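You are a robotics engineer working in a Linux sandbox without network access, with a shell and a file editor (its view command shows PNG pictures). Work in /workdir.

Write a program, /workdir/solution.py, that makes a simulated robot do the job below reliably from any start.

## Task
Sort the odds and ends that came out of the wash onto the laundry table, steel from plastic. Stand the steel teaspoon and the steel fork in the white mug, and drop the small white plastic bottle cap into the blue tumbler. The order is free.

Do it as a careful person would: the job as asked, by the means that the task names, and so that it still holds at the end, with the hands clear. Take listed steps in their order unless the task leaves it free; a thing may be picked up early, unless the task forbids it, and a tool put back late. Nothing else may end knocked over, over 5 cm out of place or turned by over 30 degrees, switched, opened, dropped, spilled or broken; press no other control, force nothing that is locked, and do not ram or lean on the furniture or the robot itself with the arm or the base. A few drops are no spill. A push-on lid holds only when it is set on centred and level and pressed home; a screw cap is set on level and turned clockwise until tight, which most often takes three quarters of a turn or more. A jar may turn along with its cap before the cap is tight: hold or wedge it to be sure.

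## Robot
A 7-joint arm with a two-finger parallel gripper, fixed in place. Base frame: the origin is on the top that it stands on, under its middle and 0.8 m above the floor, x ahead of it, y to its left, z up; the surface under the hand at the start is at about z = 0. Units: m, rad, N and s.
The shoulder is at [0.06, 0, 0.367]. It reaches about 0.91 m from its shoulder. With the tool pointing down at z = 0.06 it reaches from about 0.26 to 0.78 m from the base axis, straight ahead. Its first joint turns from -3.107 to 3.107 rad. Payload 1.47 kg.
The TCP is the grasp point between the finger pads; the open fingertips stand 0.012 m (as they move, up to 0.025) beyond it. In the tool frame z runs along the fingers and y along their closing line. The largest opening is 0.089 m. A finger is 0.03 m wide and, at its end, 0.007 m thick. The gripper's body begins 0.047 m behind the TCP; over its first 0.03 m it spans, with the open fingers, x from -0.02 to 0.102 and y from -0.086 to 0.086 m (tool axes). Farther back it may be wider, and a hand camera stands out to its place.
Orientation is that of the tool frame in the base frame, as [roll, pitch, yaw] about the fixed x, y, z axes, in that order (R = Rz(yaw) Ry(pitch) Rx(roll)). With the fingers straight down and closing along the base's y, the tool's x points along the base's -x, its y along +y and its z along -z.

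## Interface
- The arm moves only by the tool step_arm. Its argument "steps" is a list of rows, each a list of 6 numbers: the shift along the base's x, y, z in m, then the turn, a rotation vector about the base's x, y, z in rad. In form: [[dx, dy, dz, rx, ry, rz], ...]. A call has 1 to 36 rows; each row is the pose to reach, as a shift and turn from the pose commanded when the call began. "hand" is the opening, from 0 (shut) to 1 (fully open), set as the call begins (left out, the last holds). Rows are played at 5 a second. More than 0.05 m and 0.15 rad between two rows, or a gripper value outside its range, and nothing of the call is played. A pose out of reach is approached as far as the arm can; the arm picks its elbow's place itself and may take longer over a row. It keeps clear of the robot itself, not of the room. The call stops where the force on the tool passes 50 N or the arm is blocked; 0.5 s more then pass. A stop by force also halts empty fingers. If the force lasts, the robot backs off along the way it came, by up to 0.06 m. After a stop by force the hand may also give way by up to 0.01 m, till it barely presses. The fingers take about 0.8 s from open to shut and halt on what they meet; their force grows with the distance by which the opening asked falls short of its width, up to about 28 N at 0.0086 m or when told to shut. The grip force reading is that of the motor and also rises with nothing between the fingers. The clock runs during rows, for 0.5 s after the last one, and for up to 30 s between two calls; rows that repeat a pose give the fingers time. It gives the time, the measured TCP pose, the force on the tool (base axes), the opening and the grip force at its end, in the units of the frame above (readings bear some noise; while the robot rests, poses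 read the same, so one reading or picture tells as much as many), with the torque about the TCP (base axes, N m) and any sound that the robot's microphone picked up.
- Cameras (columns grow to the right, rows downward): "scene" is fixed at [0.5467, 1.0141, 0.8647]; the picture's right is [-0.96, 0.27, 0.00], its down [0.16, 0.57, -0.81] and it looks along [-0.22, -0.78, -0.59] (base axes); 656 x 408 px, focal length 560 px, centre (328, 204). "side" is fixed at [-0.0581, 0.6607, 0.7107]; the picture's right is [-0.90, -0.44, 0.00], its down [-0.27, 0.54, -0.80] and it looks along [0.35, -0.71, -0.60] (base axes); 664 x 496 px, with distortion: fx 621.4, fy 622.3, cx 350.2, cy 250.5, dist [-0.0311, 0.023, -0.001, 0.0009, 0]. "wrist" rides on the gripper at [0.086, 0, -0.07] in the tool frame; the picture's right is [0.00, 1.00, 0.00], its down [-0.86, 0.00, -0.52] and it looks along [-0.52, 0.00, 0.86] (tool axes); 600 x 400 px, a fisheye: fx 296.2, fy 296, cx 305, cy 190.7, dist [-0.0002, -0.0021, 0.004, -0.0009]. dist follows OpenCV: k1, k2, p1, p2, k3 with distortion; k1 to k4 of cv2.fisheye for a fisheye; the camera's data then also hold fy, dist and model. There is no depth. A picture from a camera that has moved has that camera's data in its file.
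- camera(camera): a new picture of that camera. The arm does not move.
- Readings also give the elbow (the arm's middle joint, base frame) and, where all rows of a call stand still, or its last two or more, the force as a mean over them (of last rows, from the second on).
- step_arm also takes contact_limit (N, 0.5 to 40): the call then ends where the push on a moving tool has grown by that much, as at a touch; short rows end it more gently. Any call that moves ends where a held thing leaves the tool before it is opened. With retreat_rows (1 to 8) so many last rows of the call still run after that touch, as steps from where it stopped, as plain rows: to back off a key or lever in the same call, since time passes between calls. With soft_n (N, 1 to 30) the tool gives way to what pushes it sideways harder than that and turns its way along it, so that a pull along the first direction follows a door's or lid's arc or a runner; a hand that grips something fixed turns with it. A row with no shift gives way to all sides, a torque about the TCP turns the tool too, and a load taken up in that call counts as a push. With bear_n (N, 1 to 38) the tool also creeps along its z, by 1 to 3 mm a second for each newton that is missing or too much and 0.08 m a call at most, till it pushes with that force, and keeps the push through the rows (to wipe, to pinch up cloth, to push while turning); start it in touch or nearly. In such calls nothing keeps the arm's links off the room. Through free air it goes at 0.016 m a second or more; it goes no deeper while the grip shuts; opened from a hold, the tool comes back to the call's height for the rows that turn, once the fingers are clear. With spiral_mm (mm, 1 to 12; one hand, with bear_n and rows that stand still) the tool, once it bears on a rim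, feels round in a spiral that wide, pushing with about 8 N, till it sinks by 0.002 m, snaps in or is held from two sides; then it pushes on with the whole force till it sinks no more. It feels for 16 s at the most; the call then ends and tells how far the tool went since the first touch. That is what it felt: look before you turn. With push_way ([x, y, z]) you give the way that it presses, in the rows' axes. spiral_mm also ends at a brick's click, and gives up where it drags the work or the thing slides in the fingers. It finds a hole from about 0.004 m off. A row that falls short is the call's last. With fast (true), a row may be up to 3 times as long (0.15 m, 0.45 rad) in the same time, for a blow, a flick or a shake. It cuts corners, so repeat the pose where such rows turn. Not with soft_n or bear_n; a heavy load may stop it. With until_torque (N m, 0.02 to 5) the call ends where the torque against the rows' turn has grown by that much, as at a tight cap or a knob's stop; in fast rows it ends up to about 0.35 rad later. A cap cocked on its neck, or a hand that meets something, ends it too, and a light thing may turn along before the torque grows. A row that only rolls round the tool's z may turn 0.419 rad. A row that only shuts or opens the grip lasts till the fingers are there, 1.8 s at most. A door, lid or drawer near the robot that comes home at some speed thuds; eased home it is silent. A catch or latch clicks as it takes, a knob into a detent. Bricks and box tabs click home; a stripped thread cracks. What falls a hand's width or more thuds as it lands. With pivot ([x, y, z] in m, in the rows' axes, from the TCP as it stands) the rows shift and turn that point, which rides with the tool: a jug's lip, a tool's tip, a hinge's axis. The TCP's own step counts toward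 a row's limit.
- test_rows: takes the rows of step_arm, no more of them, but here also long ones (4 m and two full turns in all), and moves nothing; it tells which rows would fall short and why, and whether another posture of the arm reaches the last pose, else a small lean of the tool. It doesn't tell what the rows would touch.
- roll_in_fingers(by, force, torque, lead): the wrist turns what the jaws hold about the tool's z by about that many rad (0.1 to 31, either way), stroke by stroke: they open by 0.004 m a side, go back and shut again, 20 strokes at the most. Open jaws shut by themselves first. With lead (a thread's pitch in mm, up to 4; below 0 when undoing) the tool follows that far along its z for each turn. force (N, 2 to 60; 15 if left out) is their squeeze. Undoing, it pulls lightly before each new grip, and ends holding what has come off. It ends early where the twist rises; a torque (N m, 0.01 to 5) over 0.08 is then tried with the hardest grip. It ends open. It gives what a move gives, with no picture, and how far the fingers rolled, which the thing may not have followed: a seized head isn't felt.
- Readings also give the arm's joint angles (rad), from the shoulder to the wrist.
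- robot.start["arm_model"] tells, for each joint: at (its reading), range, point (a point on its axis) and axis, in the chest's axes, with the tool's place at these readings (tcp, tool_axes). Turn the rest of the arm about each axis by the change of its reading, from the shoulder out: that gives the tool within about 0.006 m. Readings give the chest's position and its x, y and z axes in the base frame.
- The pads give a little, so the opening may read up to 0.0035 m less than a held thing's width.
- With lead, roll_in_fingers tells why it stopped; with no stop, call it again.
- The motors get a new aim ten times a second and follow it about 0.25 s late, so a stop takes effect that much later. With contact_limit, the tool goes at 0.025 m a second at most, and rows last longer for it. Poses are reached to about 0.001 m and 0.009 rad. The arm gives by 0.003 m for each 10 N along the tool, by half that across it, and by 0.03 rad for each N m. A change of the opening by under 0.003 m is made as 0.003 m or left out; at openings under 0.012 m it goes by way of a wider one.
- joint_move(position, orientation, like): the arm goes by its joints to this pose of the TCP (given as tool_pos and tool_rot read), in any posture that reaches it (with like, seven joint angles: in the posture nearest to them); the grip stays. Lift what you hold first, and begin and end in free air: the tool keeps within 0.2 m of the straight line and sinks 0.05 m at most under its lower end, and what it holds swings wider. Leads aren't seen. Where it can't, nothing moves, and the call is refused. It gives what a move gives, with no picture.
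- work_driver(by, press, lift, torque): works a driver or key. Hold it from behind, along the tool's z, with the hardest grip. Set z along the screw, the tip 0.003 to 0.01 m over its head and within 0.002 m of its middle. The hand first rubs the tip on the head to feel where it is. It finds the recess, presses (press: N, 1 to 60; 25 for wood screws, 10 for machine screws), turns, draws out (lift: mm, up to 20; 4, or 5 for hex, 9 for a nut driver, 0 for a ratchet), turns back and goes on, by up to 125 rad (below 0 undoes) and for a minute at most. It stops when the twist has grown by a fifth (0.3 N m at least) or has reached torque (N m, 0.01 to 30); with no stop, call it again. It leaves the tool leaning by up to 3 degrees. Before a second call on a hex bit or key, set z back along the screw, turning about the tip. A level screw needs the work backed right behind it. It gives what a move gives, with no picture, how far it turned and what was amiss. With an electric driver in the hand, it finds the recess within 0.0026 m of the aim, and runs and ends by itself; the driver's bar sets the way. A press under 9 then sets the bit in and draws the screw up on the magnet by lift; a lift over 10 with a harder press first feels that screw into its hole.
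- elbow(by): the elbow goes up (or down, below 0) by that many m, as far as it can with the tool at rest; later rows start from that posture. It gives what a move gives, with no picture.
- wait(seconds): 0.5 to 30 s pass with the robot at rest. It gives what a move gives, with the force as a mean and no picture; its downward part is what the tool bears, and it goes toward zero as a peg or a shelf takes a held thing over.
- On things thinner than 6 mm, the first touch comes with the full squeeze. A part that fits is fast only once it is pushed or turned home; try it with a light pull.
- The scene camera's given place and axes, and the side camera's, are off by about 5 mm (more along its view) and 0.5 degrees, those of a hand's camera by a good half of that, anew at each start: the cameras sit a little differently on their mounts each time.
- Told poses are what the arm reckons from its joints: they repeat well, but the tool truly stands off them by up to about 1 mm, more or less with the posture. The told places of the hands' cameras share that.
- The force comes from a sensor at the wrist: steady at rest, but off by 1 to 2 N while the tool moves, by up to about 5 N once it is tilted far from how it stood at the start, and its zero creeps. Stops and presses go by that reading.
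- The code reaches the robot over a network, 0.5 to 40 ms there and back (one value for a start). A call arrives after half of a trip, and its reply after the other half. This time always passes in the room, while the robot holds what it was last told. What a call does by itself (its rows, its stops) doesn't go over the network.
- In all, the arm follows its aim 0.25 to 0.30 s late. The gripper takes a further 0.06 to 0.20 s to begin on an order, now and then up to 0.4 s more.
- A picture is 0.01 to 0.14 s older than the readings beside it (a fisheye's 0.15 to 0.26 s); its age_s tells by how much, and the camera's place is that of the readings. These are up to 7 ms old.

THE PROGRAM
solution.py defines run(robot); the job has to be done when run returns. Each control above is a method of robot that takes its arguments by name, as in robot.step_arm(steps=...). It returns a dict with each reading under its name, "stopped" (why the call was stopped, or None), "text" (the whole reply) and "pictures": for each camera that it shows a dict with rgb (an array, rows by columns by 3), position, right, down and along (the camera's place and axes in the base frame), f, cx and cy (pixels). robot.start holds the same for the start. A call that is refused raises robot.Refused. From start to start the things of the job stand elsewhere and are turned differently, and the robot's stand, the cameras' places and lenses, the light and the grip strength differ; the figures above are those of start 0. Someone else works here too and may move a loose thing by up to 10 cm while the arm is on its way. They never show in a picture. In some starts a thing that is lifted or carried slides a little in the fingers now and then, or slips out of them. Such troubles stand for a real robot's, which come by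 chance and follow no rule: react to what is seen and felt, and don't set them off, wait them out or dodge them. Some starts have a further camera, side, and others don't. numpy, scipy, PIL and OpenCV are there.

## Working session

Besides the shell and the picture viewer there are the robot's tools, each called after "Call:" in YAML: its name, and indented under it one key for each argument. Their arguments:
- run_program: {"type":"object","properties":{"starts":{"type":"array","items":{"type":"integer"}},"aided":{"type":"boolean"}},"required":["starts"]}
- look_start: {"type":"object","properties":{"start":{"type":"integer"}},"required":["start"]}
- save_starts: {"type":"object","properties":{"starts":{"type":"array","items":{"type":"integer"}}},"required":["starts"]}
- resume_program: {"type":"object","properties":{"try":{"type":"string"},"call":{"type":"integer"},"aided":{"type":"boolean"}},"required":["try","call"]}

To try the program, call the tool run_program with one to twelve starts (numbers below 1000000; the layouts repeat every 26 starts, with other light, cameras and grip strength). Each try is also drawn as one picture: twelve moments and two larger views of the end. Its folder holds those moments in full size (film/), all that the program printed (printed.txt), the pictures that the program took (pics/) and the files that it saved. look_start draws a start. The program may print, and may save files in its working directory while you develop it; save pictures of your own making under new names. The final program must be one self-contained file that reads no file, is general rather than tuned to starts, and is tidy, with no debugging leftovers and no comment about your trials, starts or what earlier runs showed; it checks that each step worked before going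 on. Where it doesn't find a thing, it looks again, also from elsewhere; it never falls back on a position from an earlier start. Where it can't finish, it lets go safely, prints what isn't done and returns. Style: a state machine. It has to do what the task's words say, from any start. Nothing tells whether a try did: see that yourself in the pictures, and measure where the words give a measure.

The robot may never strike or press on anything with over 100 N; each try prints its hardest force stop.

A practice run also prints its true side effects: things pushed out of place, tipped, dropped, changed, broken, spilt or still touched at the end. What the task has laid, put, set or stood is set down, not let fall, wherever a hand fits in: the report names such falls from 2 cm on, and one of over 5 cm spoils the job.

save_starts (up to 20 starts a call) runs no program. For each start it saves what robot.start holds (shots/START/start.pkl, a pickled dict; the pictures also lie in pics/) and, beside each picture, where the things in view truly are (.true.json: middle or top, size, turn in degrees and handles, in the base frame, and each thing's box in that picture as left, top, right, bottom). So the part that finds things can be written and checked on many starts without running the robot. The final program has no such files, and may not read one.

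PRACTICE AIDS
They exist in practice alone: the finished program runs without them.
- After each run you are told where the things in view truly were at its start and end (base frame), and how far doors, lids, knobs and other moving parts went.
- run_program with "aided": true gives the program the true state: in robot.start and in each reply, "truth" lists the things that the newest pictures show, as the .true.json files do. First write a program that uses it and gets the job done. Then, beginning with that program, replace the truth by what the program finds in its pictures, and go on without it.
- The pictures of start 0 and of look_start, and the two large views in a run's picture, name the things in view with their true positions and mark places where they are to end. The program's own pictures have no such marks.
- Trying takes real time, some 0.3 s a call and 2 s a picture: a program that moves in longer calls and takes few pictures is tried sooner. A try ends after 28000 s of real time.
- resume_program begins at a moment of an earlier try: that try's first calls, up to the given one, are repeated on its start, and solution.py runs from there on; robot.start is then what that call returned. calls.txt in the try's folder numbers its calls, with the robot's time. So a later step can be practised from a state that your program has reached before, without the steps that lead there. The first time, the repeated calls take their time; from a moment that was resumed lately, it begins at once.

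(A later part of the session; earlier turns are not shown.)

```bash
    feet = np.vstack([np.zeros(3), 0.013 * heading(np.arange(6) * np.pi / 3), 0.026 * heading(np.arange(12) * np.pi / 6)])
    rim = (mug.rim - 0.004) * heading(np.radians(np.arange(0, 360, 5)))
    foot, rest = (x.reshape(-1, 3) for x in np.broadcast_arrays(feet[:, None], rim))
    trials = np.c_[foot[:, :2] + mug.at, np.arctan2(*(rest - foot).T[1::-1]),
                   np.arctan2(np.linalg.norm(rest - foot, axis=1), mug.height - MUG_FLOOR)]
    starts = trials[np.argsort(-score(trials, pick=slice(None, None, 3)))[:5]]
    x, value = max((climb(score, start, np.outer((1, 0.5, 0.25), (0.003, 0.003, 0.04, 0.04))) for start in starts),
                   key=lambda fit: fit[1])
    return Standing(*(end[0] for end in ends(x[None]))), value


def floor_covered(change):
    """The share of the tumbler's dark floor that something light has come to cover."""
    x, y = np.meshgrid(*[np.linspace(-0.024, 0.024, 17)] * 2)
    P = np.stack([x, y, np.full_like(x, 0.016)], -1)[np.hypot(x, y) < 0.025] + np.r_[change.vessel.at, 0]
    odd, valid = change.read(P).T
    lighter = sample(change.step.astype(np.float32), change.cells(P)[0])[:, 2] > 0.2
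    return (odd * lighter).sum() / max(valid.sum(), 0.5 * len(P))
''')
E
cat > src/dd_eyes.py <<'E'
# ---------------------------------------------------------------- keeping track

@dataclass(frozen=True, eq=False)
class Sighting:
    """A line of sight of the hand's camera, in its own axes, to a point of known height."""
    position: np.ndarray
    axes: np.ndarray
    ray: np.ndarray
    height: float
    error: float


def meeting_point(sightings, offset):
    """Where the sightings agree if the camera sits off its mount by offset, and how far each misses that."""
    position, axes, ray, height, error = (np.array(x) for x in zip(*(vars(s).values() for s in sightings)))
    origin = position + offset[:3] @ axes
    way = np.einsum("ni,nij->nj", ray + np.cross(offset[3:], ray), axes)
    P = (origin + way * ((height - origin[:, 2]) / way[:, 2])[:, None])[:, :2]
    middle = np.average(P, 0, error ** -2)
    return middle, (P - middle) / error[:, None]


class Eyes:
    """Keeps what is known of the room up to date, and learns on the way how the hand's camera sits on its mount."""

    def __init__(self, room):
        self.room = room
        self.views = []           # the newest ones from the hand
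        self.tracks = {}          # the sightings of one thing at one place, under the first of them
        self.offset = np.zeros(6)

    def prepare(self, view):
        if view.fisheye:
            view.remount(self.offset)
        return view.balance(self.room)

    def observe(self, view, ignore=()):
        """Takes in a view. Gives the names of the things that it shows."""
        things, seen, others = self.room.things, set(), list(self.room.standing.values())
        for name in (name for name in SHAPES if name not in ignore):
            old, new = things.get(name), None
            if view.fisheye or not (old and old.sightings):
                new = self.find_again(view, name, others) if old else find(view, self.room, name, others)
            if new:
                seen.add(name)
                things[name] = merged(old, self.sighted(view, new) if view.fisheye else new)
            if name in things:
                others.append(new or old)
        if view.fisheye:
            self.views = self.views[-11:] + [view]
            self.calibrate()
        self.room.add_wood(lambda P: sample(view.maps["wood"] * view.open, view.project(P)) > 0.9)
        return seen

    def find_again(self, view, name, others):
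        """Looks for a thing where it was, then elsewhere. Forgets it if its place is plainly empty."""
        old = self.room.things[name]
        new = find(view, self.room, name, others, old.at, 0.015 + 2 * old.error)
        if not new and view.error_at(old.middle) < 0.006 and view.share_seen(old, others) > 0.85:
            new = find(view, self.room, name, others)
            if not new and (isinstance(old, Utensil) or self.lacks_colour(view, old)):
                del self.room.things[name]
        return new

    @staticmethod
    def lacks_colour(view, thing):
        share, seen = view.share_of(thing.colour, (thing.points() + thing.middle) / 2)
        return seen > 0.8 and share < 0.3

    def still_there(self, view, name):
        """False if the view shows that this vessel has been moved; its place is then brought up to date."""
        old = self.room.things[name]
        new = find(view, self.room, name, list(self.room.standing.values()))
        if new and view.share_seen(new) > 0.7 and np.linalg.norm(new.middle - old.middle) > 0.012 + 2 * new.error:
            self.room.things[name] = new
            return False
        if not new and self.lacks_colour(view, old):
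            del self.room.things[name]
            return False
        return True

    @staticmethod
    def sighted(view, thing):
        error = thing.error * (0.5 if isinstance(thing, Round) and thing.height > 0.05 else 0.25)
        ray = (thing.landmark - view.position) @ view.axes.T
        return replace(thing, sightings=(Sighting(*view.told, ray, thing.landmark[2], error),))

    def calibrate(self):
        """Finds the offset at which all sightings agree best, and sets the room right by it."""
        room, tracked = self.room, {name: thing for name, thing in self.room.things.items() if thing.sightings}
        self.tracks.update({thing.sightings[0]: thing.sightings for thing in tracked.values()})

        def misses(offset):
            return np.concatenate([offset / MOUNT_SPREAD] + [meeting_point(track, offset)[1].ravel()
                                                             for track in self.tracks.values()])

        self.offset = least_squares(misses, self.offset, x_scale=MOUNT_SPREAD, loss="soft_l1").x
        for view in self.views:
            view.remount(self.offset)
        for name, thing in tracked.items():
            room.things[name] = replace(thing, at=tuple(meeting_point(thing.sightings[-6:], self.offset)[0]))
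        angle, distance, votes = find_wall(self.views, (room.angle, room.wall))
        if votes > 60:
            room.set_wall(angle, distance)
        if room.tray is not None:
            room.tray = fit_tray(self.views, room)
E
python - <<'E'
from ed import F
F('0_head.py').sub('TRAY_HEIGHT','MOUNT_SPREAD = np.repeat([0.003, 0.005], 3)             # how far the hand\'s camera may sit off its told place and axes\nTRAY_HEIGHT')
f=F('e_plans.py')
f.sub('''    def pose_for(''','''    @property
    def cover(self):
        """Balls that hide all of it from a camera."""
        return np.c_[np.linspace(*self.spine, 12), np.full(12, self.width / 2 + 0.004)]

    @property
    def shank(self):
        """Points on the edges of the part of a utensil that enters the mug, as taken and as it may have sagged."""
        top, bottom = self.spine
        share = np.linspace(0, 0.1, 11)[:, None] / self.thing.length
        half = np.where(share < 0.3, 0.012, self.width / 2)
        sag = -UP @ self.line[-1][:3, :3] * 0.065 * self.thing.length * (1 - share)
        return np.vstack([bottom + (top - bottom) * share + side * half * ACROSS + sagged * sag
                          for side in (-1, 0, 1) for sagged in (0, 1)])

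    def pose_for(''')
f.sub('''[:2] / 2), error=0.01)''','''[:2] / 2), error=0.01, sightings=())''')
f.sub('''    def set_down_at(''','''    def shifted(self, by):
        return Hold(replace(self.thing, at=tuple(self.thing.at + by[:2])), [shifted(T, by) for T in self.line], self.width)

    def set_down_at(''')
f.sub('utensil.width(from_end), PINCH','utensil.handle[1], PINCH')
f.sub('(-50, 0, 50), (2.5, 0, 0.8))','(-50, 0, 50), (2.5, 0, 1.2))')
f.sub('(0, 12, 24, 36, 48, -12, -24)','(0, 12, 24, 36, 48, 60, -12, -24, -36)')
f.cut('def into_mug','def over_tumbler','''def into_mug(hold, room, snags=()):
    """Lines, with their costs, that lower the held utensil into the mug, leaning as it will rest there.

    They keep off the mug's side, off what stands in it, and off the snags: points at which a try got stuck."""
    mug, load, shank = room.things["mug"], hold.balls, hold.shank
    floor, depth = np.r_[mug.at, MUG_FLOOR], mug.height - MUG_FLOOR
    ring = heading(np.arange(12) * np.pi / 6)
    spots = np.vstack([np.zeros(3), 0.011 * ring[::2], 0.021 * ring])
    for way, degrees in product(np.radians(np.arange(0, 360, 15)), (28, 20, 10)):
        lean, ahead = np.radians(degrees), heading(way)
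        T = hold.pose_for(floor, way, lean)
        ways_up = depth * (UP + np.outer((0.2, 0.7), ahead) * np.tan(lean))
        steps = spots[:, None, None] + ways_up[:, None] * np.linspace(0, 1, 6)[:, None]
        P = apply(T, shank) + steps[..., None, :]
        gaps = [post_gap(P, mug.at, mug.rim, mug.height, mug.rim - 0.004)]
        gaps += [other.gap(P) + np.maximum(0, 0.025 - P[..., 2]) for other in room.standing.values()]
        gaps += [np.linalg.norm(P - snag, axis=-1) - 0.008 for snag in snags]
        clear = np.minimum.reduce(gaps).min((2, 3))
        costs = 120 * np.maximum(0, 0.012 - clear) + 12 * np.linalg.norm(spots + 0.021 * ahead, axis=1)[:, None]
        spot, up = np.unravel_index(costs.argmin(), costs.shape)
        T, up = shifted(T, spots[spot]), ways_up[up]
        above = approach(shifted(T, up), hold.width, UP, load)[0]
        yield [above] + [shifted(T, up * share) for share in (1, 0.6, 0.2, 0)], costs.min() + 0.015 * (28 - degrees)


''')
f.cut('def upright_on_table',None,'''def upright_on_table(hold, room):
    """Lines that set the held tumbler on its foot, close to where its lower half lay."""
    load, tumbler = hold.balls, hold.thing
    middle = np.r_[tumbler.at - heading(tumbler.lying)[:2] * tumbler.height / 4, 0]
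    ring = heading(tumbler.lying + np.arange(6) * np.pi / 3)
    for shift in np.vstack([np.zeros(3), 0.01 * ring, 0.03 * ring]):
        if room.on_table(middle + shift, tumbler.rim):
            for way in np.radians(np.arange(0, 360, 20)):
                yield approach(hold.pose_for(middle + shift, way), hold.width, UP, load), 70 * np.linalg.norm(shift)


def onto_free_place(hold, room):
    """Lines that lay the held thing on bare table, where the hand has room to take it again."""
    old, load, places = hold.thing, hold.balls, []
    for at, angle in product(search_places(room, old.at, 0.3, 0.03), np.radians(np.arange(-90, 91, 30))):
        new = old.moved(np.r_[at, 0.002], angle)
        points = new.points()
        if room.wood_gap(points).min() > 0.025 and room.gap(np.vstack([points, points + 0.08 * UP])).min() > 0.02:
            space = room.gap(new.grip_spot + np.outer((0.08, 0.12, 0.33), UP)).min()
            cost = (30 * max(0, 0.13 - space) + 20 * max(0, 0.26 - np.linalg.norm(at - (0.06, 0)))
                    + 3 * np.linalg.norm(new.middle - old.middle) + 0.2 * abs(angle))
            places.append((cost, new, turn(UP, angle)))
    for cost, new, R in sorted(places, key=lambda place: place[0])[:300]:
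        yield approach(pose(new.middle - R @ old.middle, R) @ hold.line[-1], hold.width, UP, load), cost


def viewpoints(room, points, distance, slants, load=None, skip=(), unlike=None):
    """Tool poses, as lines of one, from which the hand's camera has these points in plain sight.

    unlike: a view whose way up they should not share."""
    target = points.mean(0)
    for slant, way in product(np.radians(slants), np.radians(np.arange(0, 360, 30))):
        sight = -UP * np.cos(slant) - heading(way) * np.sin(slant)
        eye = target - distance * sight
        rays = points + (eye - points) * np.linspace(0.12, 0.9, 14)[:, None, None]
        hidden = (room.gap(rays, ("in mug", *skip)).min(0) < 0.004).mean()
        if (slant == 0 and way != 0) or hidden > 0.5:
            continue
        for roll, aside in product(np.radians(np.arange(0, 360, 30)), (0,) if load is None else (-0.4, 0.4)):
            aim = unit(WRIST_AIM + aside * ACROSS)
            R = (tool_axes(sight, unit(np.cross(sight, heading(roll))))
                 @ tool_axes(aim, unit(np.cross(aim, (1, 0, 0)))).T)
            T = pose(eye - R @ WRIST_CAMERA, R)
            if lowest(T, PINCH_OPENING, load) > TRAVEL_HEIGHT:
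                yield [T], (1.5 * slant + 0.4 * (1 + R[2, 2]) + 4 * hidden
                            + 10 * max(0, 0.2 - np.linalg.norm(T[:2, 3] - (0.06, 0)))
                            + (0 if unlike is None else 1 + R[:, 1] @ unlike.axes[0]))
''')
f=F('f_body.py')
f.sub('''    def balls(self''','''    @property
    def push(self):
        """The upward force on the tool."""
        return self.reading["contact_force"][2]

    def balls(self''')
f.sub('''    def swing(''','''    def bear_down(self, free_push):
        """Lowers the hand in small steps till it rests lightly on what is under it."""
        for _ in range(14):
            stopped = self.call("step_arm", steps=[[0, 0, -0.0008, 0, 0, 0]] * 4)
            if stopped or self.push - free_push > 2.5:
                return
        raise Setback("the fingers did not find the table")

    def swing(''')
E
cat > src/g_job.py <<'E'
# ---------------------------------------------------------------- the job

class State(Enum):
    START = auto()        # make out the table and get an overview
    CHOOSE = auto()       # pick the next thing to work on
    SEARCH = auto()       # look for whatever has no known place
    AIM = auto()          # look into the mug or tumbler that the thing is meant for
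    INSPECT = auto()      # look at the thing from close by
    APPROACH = auto()     # bring the hand over it
    GRASP = auto()        # go down, shut the jaws and lift
    CARRY = auto()        # bring it over its vessel
    DELIVER = auto()      # put it in there
    VERIFY = auto()       # see that it is in
    SET_DOWN = auto()     # stand it up, or lay it where it can be taken better
    RECOVER = auto()      # come back to free air after a setback
    LET_GO = auto()       # lower it where it is and let go
    REVIEW = auto()       # take the hand away and look over the whole table


MAX_TRIES = 10            # for each thing
MAX_MISHAPS = 7           # within one try
MAX_STEPS = 400
# Places to search, as (u, distance from the wall), with the slants from which to look.
SEARCH_PLACES = ((0.27, 0.36, (0, 15)), (0.12, 0.13, (0, 15, 30)), (0.45, 0.15, (0, 15, 30)), (0.13, 0.3, (45,)),
                 (0.18, 0.45, (35, 50)), (0.52, 0.35, (0, 15)), (0.0, 0.15, (30, 45)))


class Job:
    """The state machine. Each state is the method of its name, and gives the next state."""

    def __init__(self, robot):
        self.body = Body(robot)
        self.start_pictures = robot.start["pictures"]
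        self.room = self.eyes = self.planner = None
        self.name = None              # the thing in work
        self.hold = None              # how it is, or is about to be, held
        self.holding = False
        self.shifting = False         # whether it has to be set down again first
        self.line = None              # the poses that lead into its vessel
        self.way_out = []             # the poses that lead from the work back to free air
        self.last_places = {}         # where each thing was when it was last seen or felt
        self.before = {}              # for each thing, its vessel without it: view, vessel and the arm's posture
        self.snags = []
        self.placed = set()
        self.tries, self.mishaps = Counter(), 0

    def run(self):
        state = State.START
        for step in range(MAX_STEPS + 1):
            if step == MAX_STEPS or self.mishaps > MAX_MISHAPS:
                break
            try:
                state = getattr(self, state.name.lower())()
            except Setback as setback:
                print(f"{self.name or 'table'}, {state.name.lower()}: {setback}")
                self.mishaps += 1
                state = State.RECOVER
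            if state is None:
                break
        if self.holding:
            with suppress(Setback):
                self.let_go()
        for name, vessel in GOALS.items():
            print(f"The {name} is in the {vessel}." if name in self.placed
                  else f"Not done: the {name} was not seen to be in the {vessel}.")

    # ---- looking

    @property
    def load(self):
        return self.hold.balls if self.holding else None

    @property
    def off_table(self):
        """The things that are not to be looked for on the table."""
        return self.placed | {self.name} if self.holding else self.placed

    def look(self, camera="wrist"):
        picture = self.body.picture(camera)
        return self.eyes.prepare(View(picture, self.body.balls(self.hold.cover if self.holding else None)))

    def watch(self, points, distance, slants, skip=(), unlike=None):
        """Brings the hand's camera before these points and looks. Gives the names of what it sees."""
        for extra in (0, 0.06, -0.04, 0.12):
            if self.reach(viewpoints(self.room, np.atleast_2d(points), distance + extra, slants, self.load, skip, unlike)):
                return self.eyes.observe(self.look(), self.off_table)
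        return set()

    def close_look(self, name, distance):
        """Looks at a thing from close by, from elsewhere if need be, so that its place is known well."""
        unlike = None
        for slants in ((0, 10, 20, 35, 50), (15, 30, 45), (0, 20, 40)):
            thing = self.room.things.get(name)
            if thing is None:
                break
            self.last_places[name] = thing.middle
            points = thing.points()[:12] if isinstance(thing, Utensil) else (thing.points()[::4] + thing.middle) / 2
            if name not in self.watch(points, distance, slants, (name,), unlike):
                unlike = self.eyes.views[-1]
            elif np.linalg.norm(self.room.things[name].middle - thing.middle) < 0.025:
                return
        self.room.things.pop(name, None)
        raise Setback(f"the {name} is not where it was")

    # ---- moving

    def options(self, candidates, opening, load, skip=(), near=None):
        """The candidates, each a line or a hold with its cost, that the arm can run; each with postures and cost."""
        candidates = list(candidates)
        lines = [plan.line if isinstance(plan, Hold) else plan for plan, _ in candidates]
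        for i, postures, cost in self.planner.options(lines, [cost for _, cost in candidates],
                                                      self.body.q if near is None else near, opening, load, skip):
            yield candidates[i][0], postures, cost

    def travel(self, posture, carefully=False):
        """Goes through free air to this posture, if there is a way. carefully: only low and over the open table."""
        landing = partial(self.room.landing_gap, skip=(GOALS.get(self.name),)) if carefully else None
        route = self.planner.route(self.body.q, posture, self.body.width, self.load, landing, 16 if carefully else 60)
        if route is None:
            return False
        for waypoint in route:
            self.body.swing(waypoint, 0.5 if self.holding else 1.2)
            self.check_grip()
        return True

    def reach(self, candidates, opening=None, skip=()):
        """Goes to the beginning of the best of these lines, and gives it; None if there is none."""
        best = list(islice(self.options(candidates, opening or self.body.width, self.load, skip), 4))
        for carefully in (True, False) if self.holding else (False,):
            for line, postures, cost in best:
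                if (not carefully or cost < best[0][2] + 0.4) and self.travel(postures[0], carefully):
                    return line
        return None

    @property
    def squeeze(self):
        """The opening to ask for: shut on steel, a little under its width on thin plastic."""
        return 0.0 if isinstance(self.hold.thing, Utensil) else self.hold.width - 0.006

    @property
    def opening(self):
        """The opening with which the fingers go round the thing in work."""
        return {"cap": CAP_OPENING, "tumbler": MAX_OPENING}.get(self.name, PINCH_OPENING)

    @property
    def jaws_empty(self):
        return self.body.width < self.squeeze + 0.001

    def check_grip(self):
        if self.holding:
            if self.jaws_empty:
                raise Setback("it slipped out of the fingers")
            self.last_places[self.name] = apply(self.body.tool, self.hold.spine.mean(0)) * (1, 1, 0)

    def descend(self, line, slow, beyond):
        """Runs the line till it touches something, slowly at the end and beyond. Gives how far it stayed above the end."""
        self.way_out = line[-2::-1]
        end, way = line[-1], unit(line[-1][:3, 3] - line[-2][:3, 3])
        if not self.body.slide(line[:-1] + [shifted(end, -way * slow)], contact_limit=3.5):
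            self.body.slide([shifted(end, way * beyond)], step=0.0015, contact_limit=2.5)
        self.check_grip()
        return self.body.tool[2, 3] - end[2, 3]

    def rise(self):
        """Back along the line to free air."""
        ahead, self.way_out = [T for T in self.way_out if T[2, 3] > self.body.tool[2, 3] + 0.001], []
        if ahead:
            self.body.move(ahead)

    def release(self):
        self.body.grip(self.opening)
        self.holding = False
        self.body.call("wait", seconds=0.5)
        self.rise()

    # ---- the states

    def start(self):
        views = [View(picture, self.body.balls()) for picture in self.start_pictures.values()]
        for _ in range(3):
            angle, distance, votes = find_wall(views)
            if votes > 8:
                break
            self.body.swing(self.body.q - np.eye(7)[6] * np.copysign(2.0, self.body.q[6]))
            views.append(View(self.body.picture("wrist"), self.body.balls()))
        else:
            raise Setback("the table cannot be made out")
        self.room = Room(angle, distance)
        self.eyes, self.planner = Eyes(self.room), Planner(self.body.arm, self.room)
        self.room.tray = find_tray([self.eyes.prepare(view) for view in views], self.room)
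        for view in sorted(views, key=lambda view: not view.fisheye):
            self.eyes.observe(view)
        for u in (0.28, 0.2):
            self.watch(self.room.to_base(u, self.room.wall - 0.22), 0.36, (0, 15), unlike=self.eyes.views[-1])
        return State.CHOOSE

    def choose(self):
        todo = [name for name in GOALS if name not in self.placed and self.tries[name] < MAX_TRIES]
        if not todo:
            return State.REVIEW
        self.name = min(todo, key=lambda name: self.tries[name] // 4)
        self.planner.whim = 0.25 * min(4, max(0, self.tries[self.name] - 1))
        self.tries[self.name] += 1
        self.mishaps, self.snags = 0, []
        return State.SEARCH

    def search(self):
        things, room = self.room.things, self.room

        def missing():
            return [name for name in SHAPES if name not in self.off_table and self.tries[name] <= MAX_TRIES
                    and (name not in things or not things[name].sightings)]

        hints = [things[name].middle if name in things else self.last_places.get(name) for name in missing()]
        places = [(hint, (0, 15, 30, 45)) for hint in hints if hint is not None]
        places += [(room.to_base(u, room.wall - from_wall), slants) for u, from_wall, slants in SEARCH_PLACES]
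        for place, slants in places:
            if not missing():
                break
            self.watch(place, 0.33, slants, SHAPES.keys() - VESSELS)
            for camera in self.start_pictures:
                if camera != "wrist" and any(name not in things for name in missing()):
                    self.eyes.observe(self.look(camera), self.off_table)
        if GOALS[self.name] not in things:
            raise Setback(f"the {GOALS[self.name]} is nowhere to be seen")
        if self.holding or self.name in things:
            return State.AIM
        if self.name in self.before:
            return State.VERIFY
        raise Setback("it is nowhere to be seen")

    def aim(self):
        name = GOALS[self.name]
        self.close_look(name, 0.29)
        vessel = self.room.things[name]
        if vessel.lying is not None:
            if self.holding:
                return State.SET_DOWN
            self.name = name
            return State.APPROACH
        self.before[self.name] = self.eyes.views[-1], vessel, self.body.q
        return State.CARRY if self.holding else State.INSPECT

    def inspect(self):
        self.close_look(self.name, 0.25)
        return State.APPROACH

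    def holds(self):
        """The ways to take the thing in work, best first, with their postures and whether they only shift it."""
        name, room, opening = self.name, self.room, self.opening
        if isinstance(SHAPES[name], Round):
            candidates = cap_holds(room, name) if name == "cap" else lying_holds(room, name)
            for hold, postures, _ in islice(self.options(candidates, opening, None, (name,)), 4):
                yield hold, postures, name == "tumbler"
            return
        whole = []
        for hold, postures, cost in islice(self.options(handle_holds(room, name), opening, None, (name,)), 12):
            if len(whole) < 5:
                ways_in = self.options(into_mug(hold, room), opening, hold.balls, (name, "in mug"), postures[0])
                whole += [(cost + more, hold, postures) for _, _, more in islice(ways_in, 1)]
        for _, hold, postures in sorted(whole, key=lambda plan: plan[0]):
            yield hold, postures, False
        for hold, postures, _ in islice(self.options(shifting_holds(room, name), opening, None, (name,)), 4):
            yield hold, postures, True

    def approach(self):
        if not all(name in self.room.things for name in (self.name, GOALS.get(self.name, self.name))):
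            raise Setback("its vessel is not where it was")
        self.body.grip(self.opening)
        for self.hold, postures, self.shifting in self.holds():
            if self.travel(postures[0]):
                break
        else:
            raise Setback("the hand has no way to it")
        old = self.room.things[self.name]
        self.eyes.observe(self.look(), self.placed)
        new = self.room.things.get(self.name)
        if new is None or has_moved(old, new):
            raise Setback("it has been moved")
        self.hold = self.hold.shifted(new.middle - old.middle)
        if self.planner.hand_gap(np.array(self.hold.line), self.opening, None, (self.name,)).min() < -0.003:
            raise Setback("the way to it is not clear")
        return State.GRASP

    def grasp(self):
        line, free_push, flat = self.hold.line, self.body.push, isinstance(self.hold.thing, Utensil)
        self.room.things[self.name] = replace(self.room.things[self.name], error=0.01, sightings=())
        if self.descend(line, 0.007, -0.001 if flat else 0.0) > 0.012:
            raise Setback("something is in the way")
        if flat:
            self.body.bear_down(free_push)
        self.body.grip(self.squeeze)
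        if self.jaws_empty or self.body.width > self.hold.width + 0.004:
            raise Setback(f"the jaws shut to {self.body.width:.4f} m, not to {self.hold.width:.4f} m")
        self.holding = True
        del self.room.things[self.name]
        self.rise()
        self.check_grip()
        return State.SET_DOWN if self.shifting else State.CARRY

    def carry(self):
        vessel = GOALS[self.name]
        if vessel not in self.room.things:
            return State.SEARCH
        lines = over_tumbler(self.hold, self.room) if self.name == "cap" else into_mug(self.hold, self.room, self.snags)
        self.line = self.reach(lines, self.opening, ("in " + vessel,))
        if not self.line:
            raise Setback(f"the hand has no way to the {vessel}")
        if not all(self.eyes.still_there(self.look(camera), vessel) for camera in self.start_pictures):
            return State.SEARCH
        return State.DELIVER

    def deliver(self):
        self.check_grip()
        short = self.descend(self.line, 0.015, 0.0 if self.name == "cap" else 0.006)
        top, bottom = apply(self.body.tool, self.hold.spine)
        if short > (0.008 if self.name == "cap" else 0.025):
            self.snags.append(bottom)
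            raise Setback(f"it got stuck on its way into the {GOALS[self.name]}")
        if self.name != "cap":
            self.room.standing[self.name] = Standing(bottom, top)
        self.release()
        return State.VERIFY

    def verify(self):
        name, vessel = self.name, GOALS[self.name]
        earlier_view, earlier_vessel, posture = self.before[name]
        if not self.travel(posture):
            raise Setback(f"the hand has no way to look into the {vessel}")
        self.room.standing.pop(name, None)
        view = self.look()
        seen = self.eyes.observe(view, self.placed | {name})
        if vessel not in seen and vessel not in self.room.things:
            raise Setback(f"the {vessel} is not where it was")
        change = Change(view, self.room.things[vessel], earlier_view, earlier_vessel)
        if name == "cap":
            inside = floor_covered(change) > 0.12
        else:
            standing, score = find_standing(change, SHAPES[name])
            inside = score > 0.45
            if inside:
                self.room.standing[name] = standing
        if not inside:
            raise Setback(f"it is not to be seen in the {vessel}")
        self.room.things.pop(name, None)
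        self.placed.add(name)
        return State.CHOOSE

    def set_down(self):
        lines = (upright_on_table if self.name == "tumbler" else onto_free_place)(self.hold, self.room)
        line = self.reach(lines, self.opening)
        if not line:
            raise Setback("there is no free place for it")
        if self.descend(line, 0.015, 0.008) > 0.025:
            raise Setback("something is in the way")
        self.room.things[self.name] = self.hold.set_down_at(self.body.tool)
        self.release()
        return State.CHOOSE

    def recover(self):
        if self.room is None:
            return None
        lost = self.holding and self.jaws_empty
        if lost:
            self.holding = False
        elif self.way_out and not self.holding:
            self.body.grip(self.opening)
        self.rise()
        if self.holding:
            if self.mishaps > 4:
                return State.LET_GO
            return State.SET_DOWN if self.shifting or self.mishaps > 2 else State.CARRY
        vessel = self.room.things.get(GOALS.get(self.name))
        if lost and vessel and np.linalg.norm(self.body.tool[:2, 3] - vessel.at) < 0.15:
            return State.VERIFY
        return State.CHOOSE

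    def let_go(self):
        T = self.body.tool
        self.descend([T, shifted(T, -UP * lowest(T, self.opening, self.load))], 0.015, 0.004)
        self.release()
        return State.CHOOSE

    def review(self):
        self.watch(self.room.to_base(0.26, self.room.wall - 0.25), 0.42, (0, 15, 30))
        strays = self.eyes.observe(self.look()) & self.placed
        for name in strays:
            self.placed.remove(name)
            self.room.standing.pop(name, None)
        return State.CHOOSE if any(self.tries[name] < MAX_TRIES for name in strays) else None


def run(robot):
    Job(robot).run()
E
python - <<'E'
from ed import F
F('0_head.py').sub('from functools import lru_cache','from functools import lru_cache, partial').sub('from dataclasses','from contextlib import suppress\nfrom dataclasses')
s=open('devlog.py').read()
i=s.index('_obs=Job.observe'); j=s.index('def _wrap')
s=s[:i]+'''_obs=Eyes.observe
def _o(self,view,ignore=()):
    t0=_t.time(); seen=_obs(self,view,ignore); out=[]
    for n,t in self.room.things.items():
        tr=_J['truth'].get(n); e=''
        if tr:
            c=np.array(tr['centre'])[:2]
            if n=='mug': c=c-0.0147*heading(np.radians(tr['yaw']))[:2]; e=f" ears{len(t.ears)}{'' if any(np.cos(w-np.radians(tr['yaw']))>0.98 for w in t.ears) else 'MISS'}"
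            e=f" d={np.linalg.norm(c-t.at)*1000:.1f}"+e
            if isinstance(t,Utensil): e+=f" dy={(np.degrees(t.yaw)-tr['yaw']+180)%360-180:.0f}"
        out.append(f"{'*' if n in seen else ''}{n[:4]} {t.score:.2f} e={t.error*1000:.0f}{e}"+('' if tr else f' {np.array(t.at)}'))
    r=self.room
    _log('   OBS',' | '.join(out),f'{_t.time()-t0:.1f}s',(self.offset*1000).round(1),f'wall {r.wall:.3f} {np.degrees(r.angle):.1f}','' if r.tray is None else f'tray {r.tray[1,0]:.3f} {r.tray[0,1]:.3f}'); return seen
Eyes.observe=_o
_look=Job.look
def _lk(self,camera='wrist'):
    v=_look(self,camera); r=self.room
    _p.dump(dict(picture=self.body.reading['pictures'][camera],balls=self.body.balls(self.hold.cover if self.holding else None),offset=self.eyes.offset,
        room=r.__dict__|{'things':{n:{k:x for k,x in t.__dict__.items() if k!='sightings'} for n,t in r.things.items()},'standing':{n:(t.foot,t.top) for n,t in r.standing.items()}},truth=dict(_J['truth']),state=_J.get('state'),name=self.name,tool=self.body.tool,q=self.body.q,
        spine=self.hold.spine if self.holding else None,placed=set(self.placed),camera=camera),open(f"look_{_J['n']:03d}.pkl",'wb'))
    return v
Job.look=_lk
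_fs=find_standing
def find_standing(change,shape):
    s,v=_fs(change,shape); tr=_J['truth'].get(_J['job'].name); d=s.top-s.foot
    _log(f"   NOTE standing {v:.2f} lean {np.degrees(np.arccos(unit(d)[2])):.0f}", f"true lean {90-tr['tilt']} z {tr['centre'][2]} d={((s.top+s.foot)/2-tr['centre'])*1000}" if tr else ''); return s,v
_fc=floor_covered
def floor_covered(change):
    v=_fc(change); _log(f'   NOTE floor {v:.2f}'); return v
_rt=Planner.route
def _r(self,a,b,opening,load=None,landing=None,rounds=60):
    t0=_t.time(); r=_rt(self,a,b,opening,load,landing,rounds)
    if load is not None or r is None: _log('   ROUTE','careful' if landing else 'plain',None if r is None else len(r),f'dq={np.linalg.norm(a-b):.1f} {_t.time()-t0:.1f}s')
    return r
Planner.route=_r
'''+s[j:]
s=s.replace("_J['job']=self; _J['state']=name; _log('STATE',name,self.name)","_J['job']=self; _J['state']=name; _log('STATE',name,self.name,f\"[{_t.time()-_J.setdefault('t0',_t.time()):.0f}s]\")")
s=s.replace("except Setback as e: _log('SETBACK',e); raise","except Setback as e: _log('SETBACK',self.name,name,e); raise\n        except Exception: _log('SETBACK CRASH',_tb.format_exc()); raise")
s=s.replace("str(r)[:90] if r else ''","('LEFT' if 'left the tool' in r else 'TOUCH' if 'as much as was asked' in r else r[:90]) if r else ''").replace("and not x.startswith('joints allow')","and not x.startswith(('joints allow','stopped'))")
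s=s.replace("len(_J['pr'])<8","len(_J['pr'])<5 or a[0].startswith('Not done')")
open('devlog.py','w').write(s)
s=open('lib.py').read()
i=s.index('def look(fn)'); j=s.index('def looks')
s=s[:i]+'''def look(fn):
    d=pickle.load(open(fn,'rb')); r=d['room']; room=Room(r['angle'],r['wall']); room.tray=None if r['tray'] is None else np.array(r['tray'])
    room.things={n:replace(SHAPES[n],**{k:v for k,v in t.items() if hasattr(SHAPES[n],k)}) for n,t in r['things'].items()}
    v=View(d['picture'],d['balls'])
    if 'offset' in d:
        room.standing={n:Standing(*x) for n,x in r['standing'].items()}; room.wood=r['wood']; room.wood_depth=r['wood_depth']
        if v.fisheye: v.remount(d['offset'])
    return v.balance(room),room,d
'''+s[j:]
open('lib.py','w').write(s)
E
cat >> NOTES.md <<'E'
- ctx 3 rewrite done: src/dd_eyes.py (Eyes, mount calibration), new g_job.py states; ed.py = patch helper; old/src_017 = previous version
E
python build.py devlog.py && OMP_NUM_THREADS=1 timeout 300 python - <<'E'
from lib import *
import time
votes=[]
for s in starts():
    st,_=load(s); arm=Arm(st); b=rballs(arm,st['joint angles'],0.089)
    V=[View(p,b) for n,p in st['pictures'].items() if n!='side']
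    a,w,v=find_wall(V); votes.append(v)
    if s<2:
        room=Room(a,w); eyes=Eyes(room); room.tray=find_tray([eyes.prepare(v) for v in V],room); print(room.tray)
        for v in V[::-1]: t=time.time(); print(eyes.observe(v),room.tray[:,:2].ravel(),room.wall,time.time()-t)
print(np.sort(votes).round())
E
```

```text
[[-0.354  0.182 -1.   ]
 [ 0.096  0.45   0.039]]
{'tumbler', 'cap', 'fork', 'mug'} [-0.354  0.182  0.055  0.45 ] 0.4500000000000002 2.327519178390503
{'teaspoon'} [-0.354  0.182  0.055  0.45 ] 0.4500000000000002 0.8739602565765381
[[-0.418  0.192 -1.   ]
 [ 0.036  0.444  0.039]]
{'tumbler', 'cap', 'mug', 'teaspoon'} [-0.418  0.192  0.036  0.444] 0.4440000000000002 2.334078788757324
set() [-0.418  0.192  0.036  0.444] 0.4440000000000002 1.1591947078704834
[  7.  12.  13.  14.  14.  15.  16.  17.  27.  35.  36.  39.  41.  43.  45.  45.  46.  48.  49.  54.  54.  56.  57.  57.  57.  57.  60.  60.  62.  63.  63.  64.  65.  66.  67.  68.  69.  72.  73.
  75.  77.  77.  78.  79.  79.  80.  81.  82.  82.  83.  83.  84.  84.  86.  86.  87.  88.  88.  90.  91.  93.  93.  94. 100. 102.]
```

```bash
cd /workdir; ls; wc -l src/*.py devlog.py; df -h . | tail -1
```

```text
build.py
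carve.py
dev.py
devlog.py
ed.py
lib.py
old
ov.py
pics
probe.py
runs
sh.sh
shots
solution.py
src
start0
t1.py
t10.py
t11.py
t12.py
t13.py
t2.py
t3.py
t4.py
t5.py
t6.py
t7.py
t8.py
t9.py
tab.py
wall.py
walls.pkl
   33 src/0_head.py
  137 src/a_arm.py
  250 src/b_room.py
  160 src/c_things.py
  431 src/d_vision.py
  106 src/dd_eyes.py
  234 src/e_plans.py
   90 src/f_body.py
  394 src/g_job.py
   84 devlog.py
 1919 total
/dev/vda        252G  2.1G   80G   3% /
```

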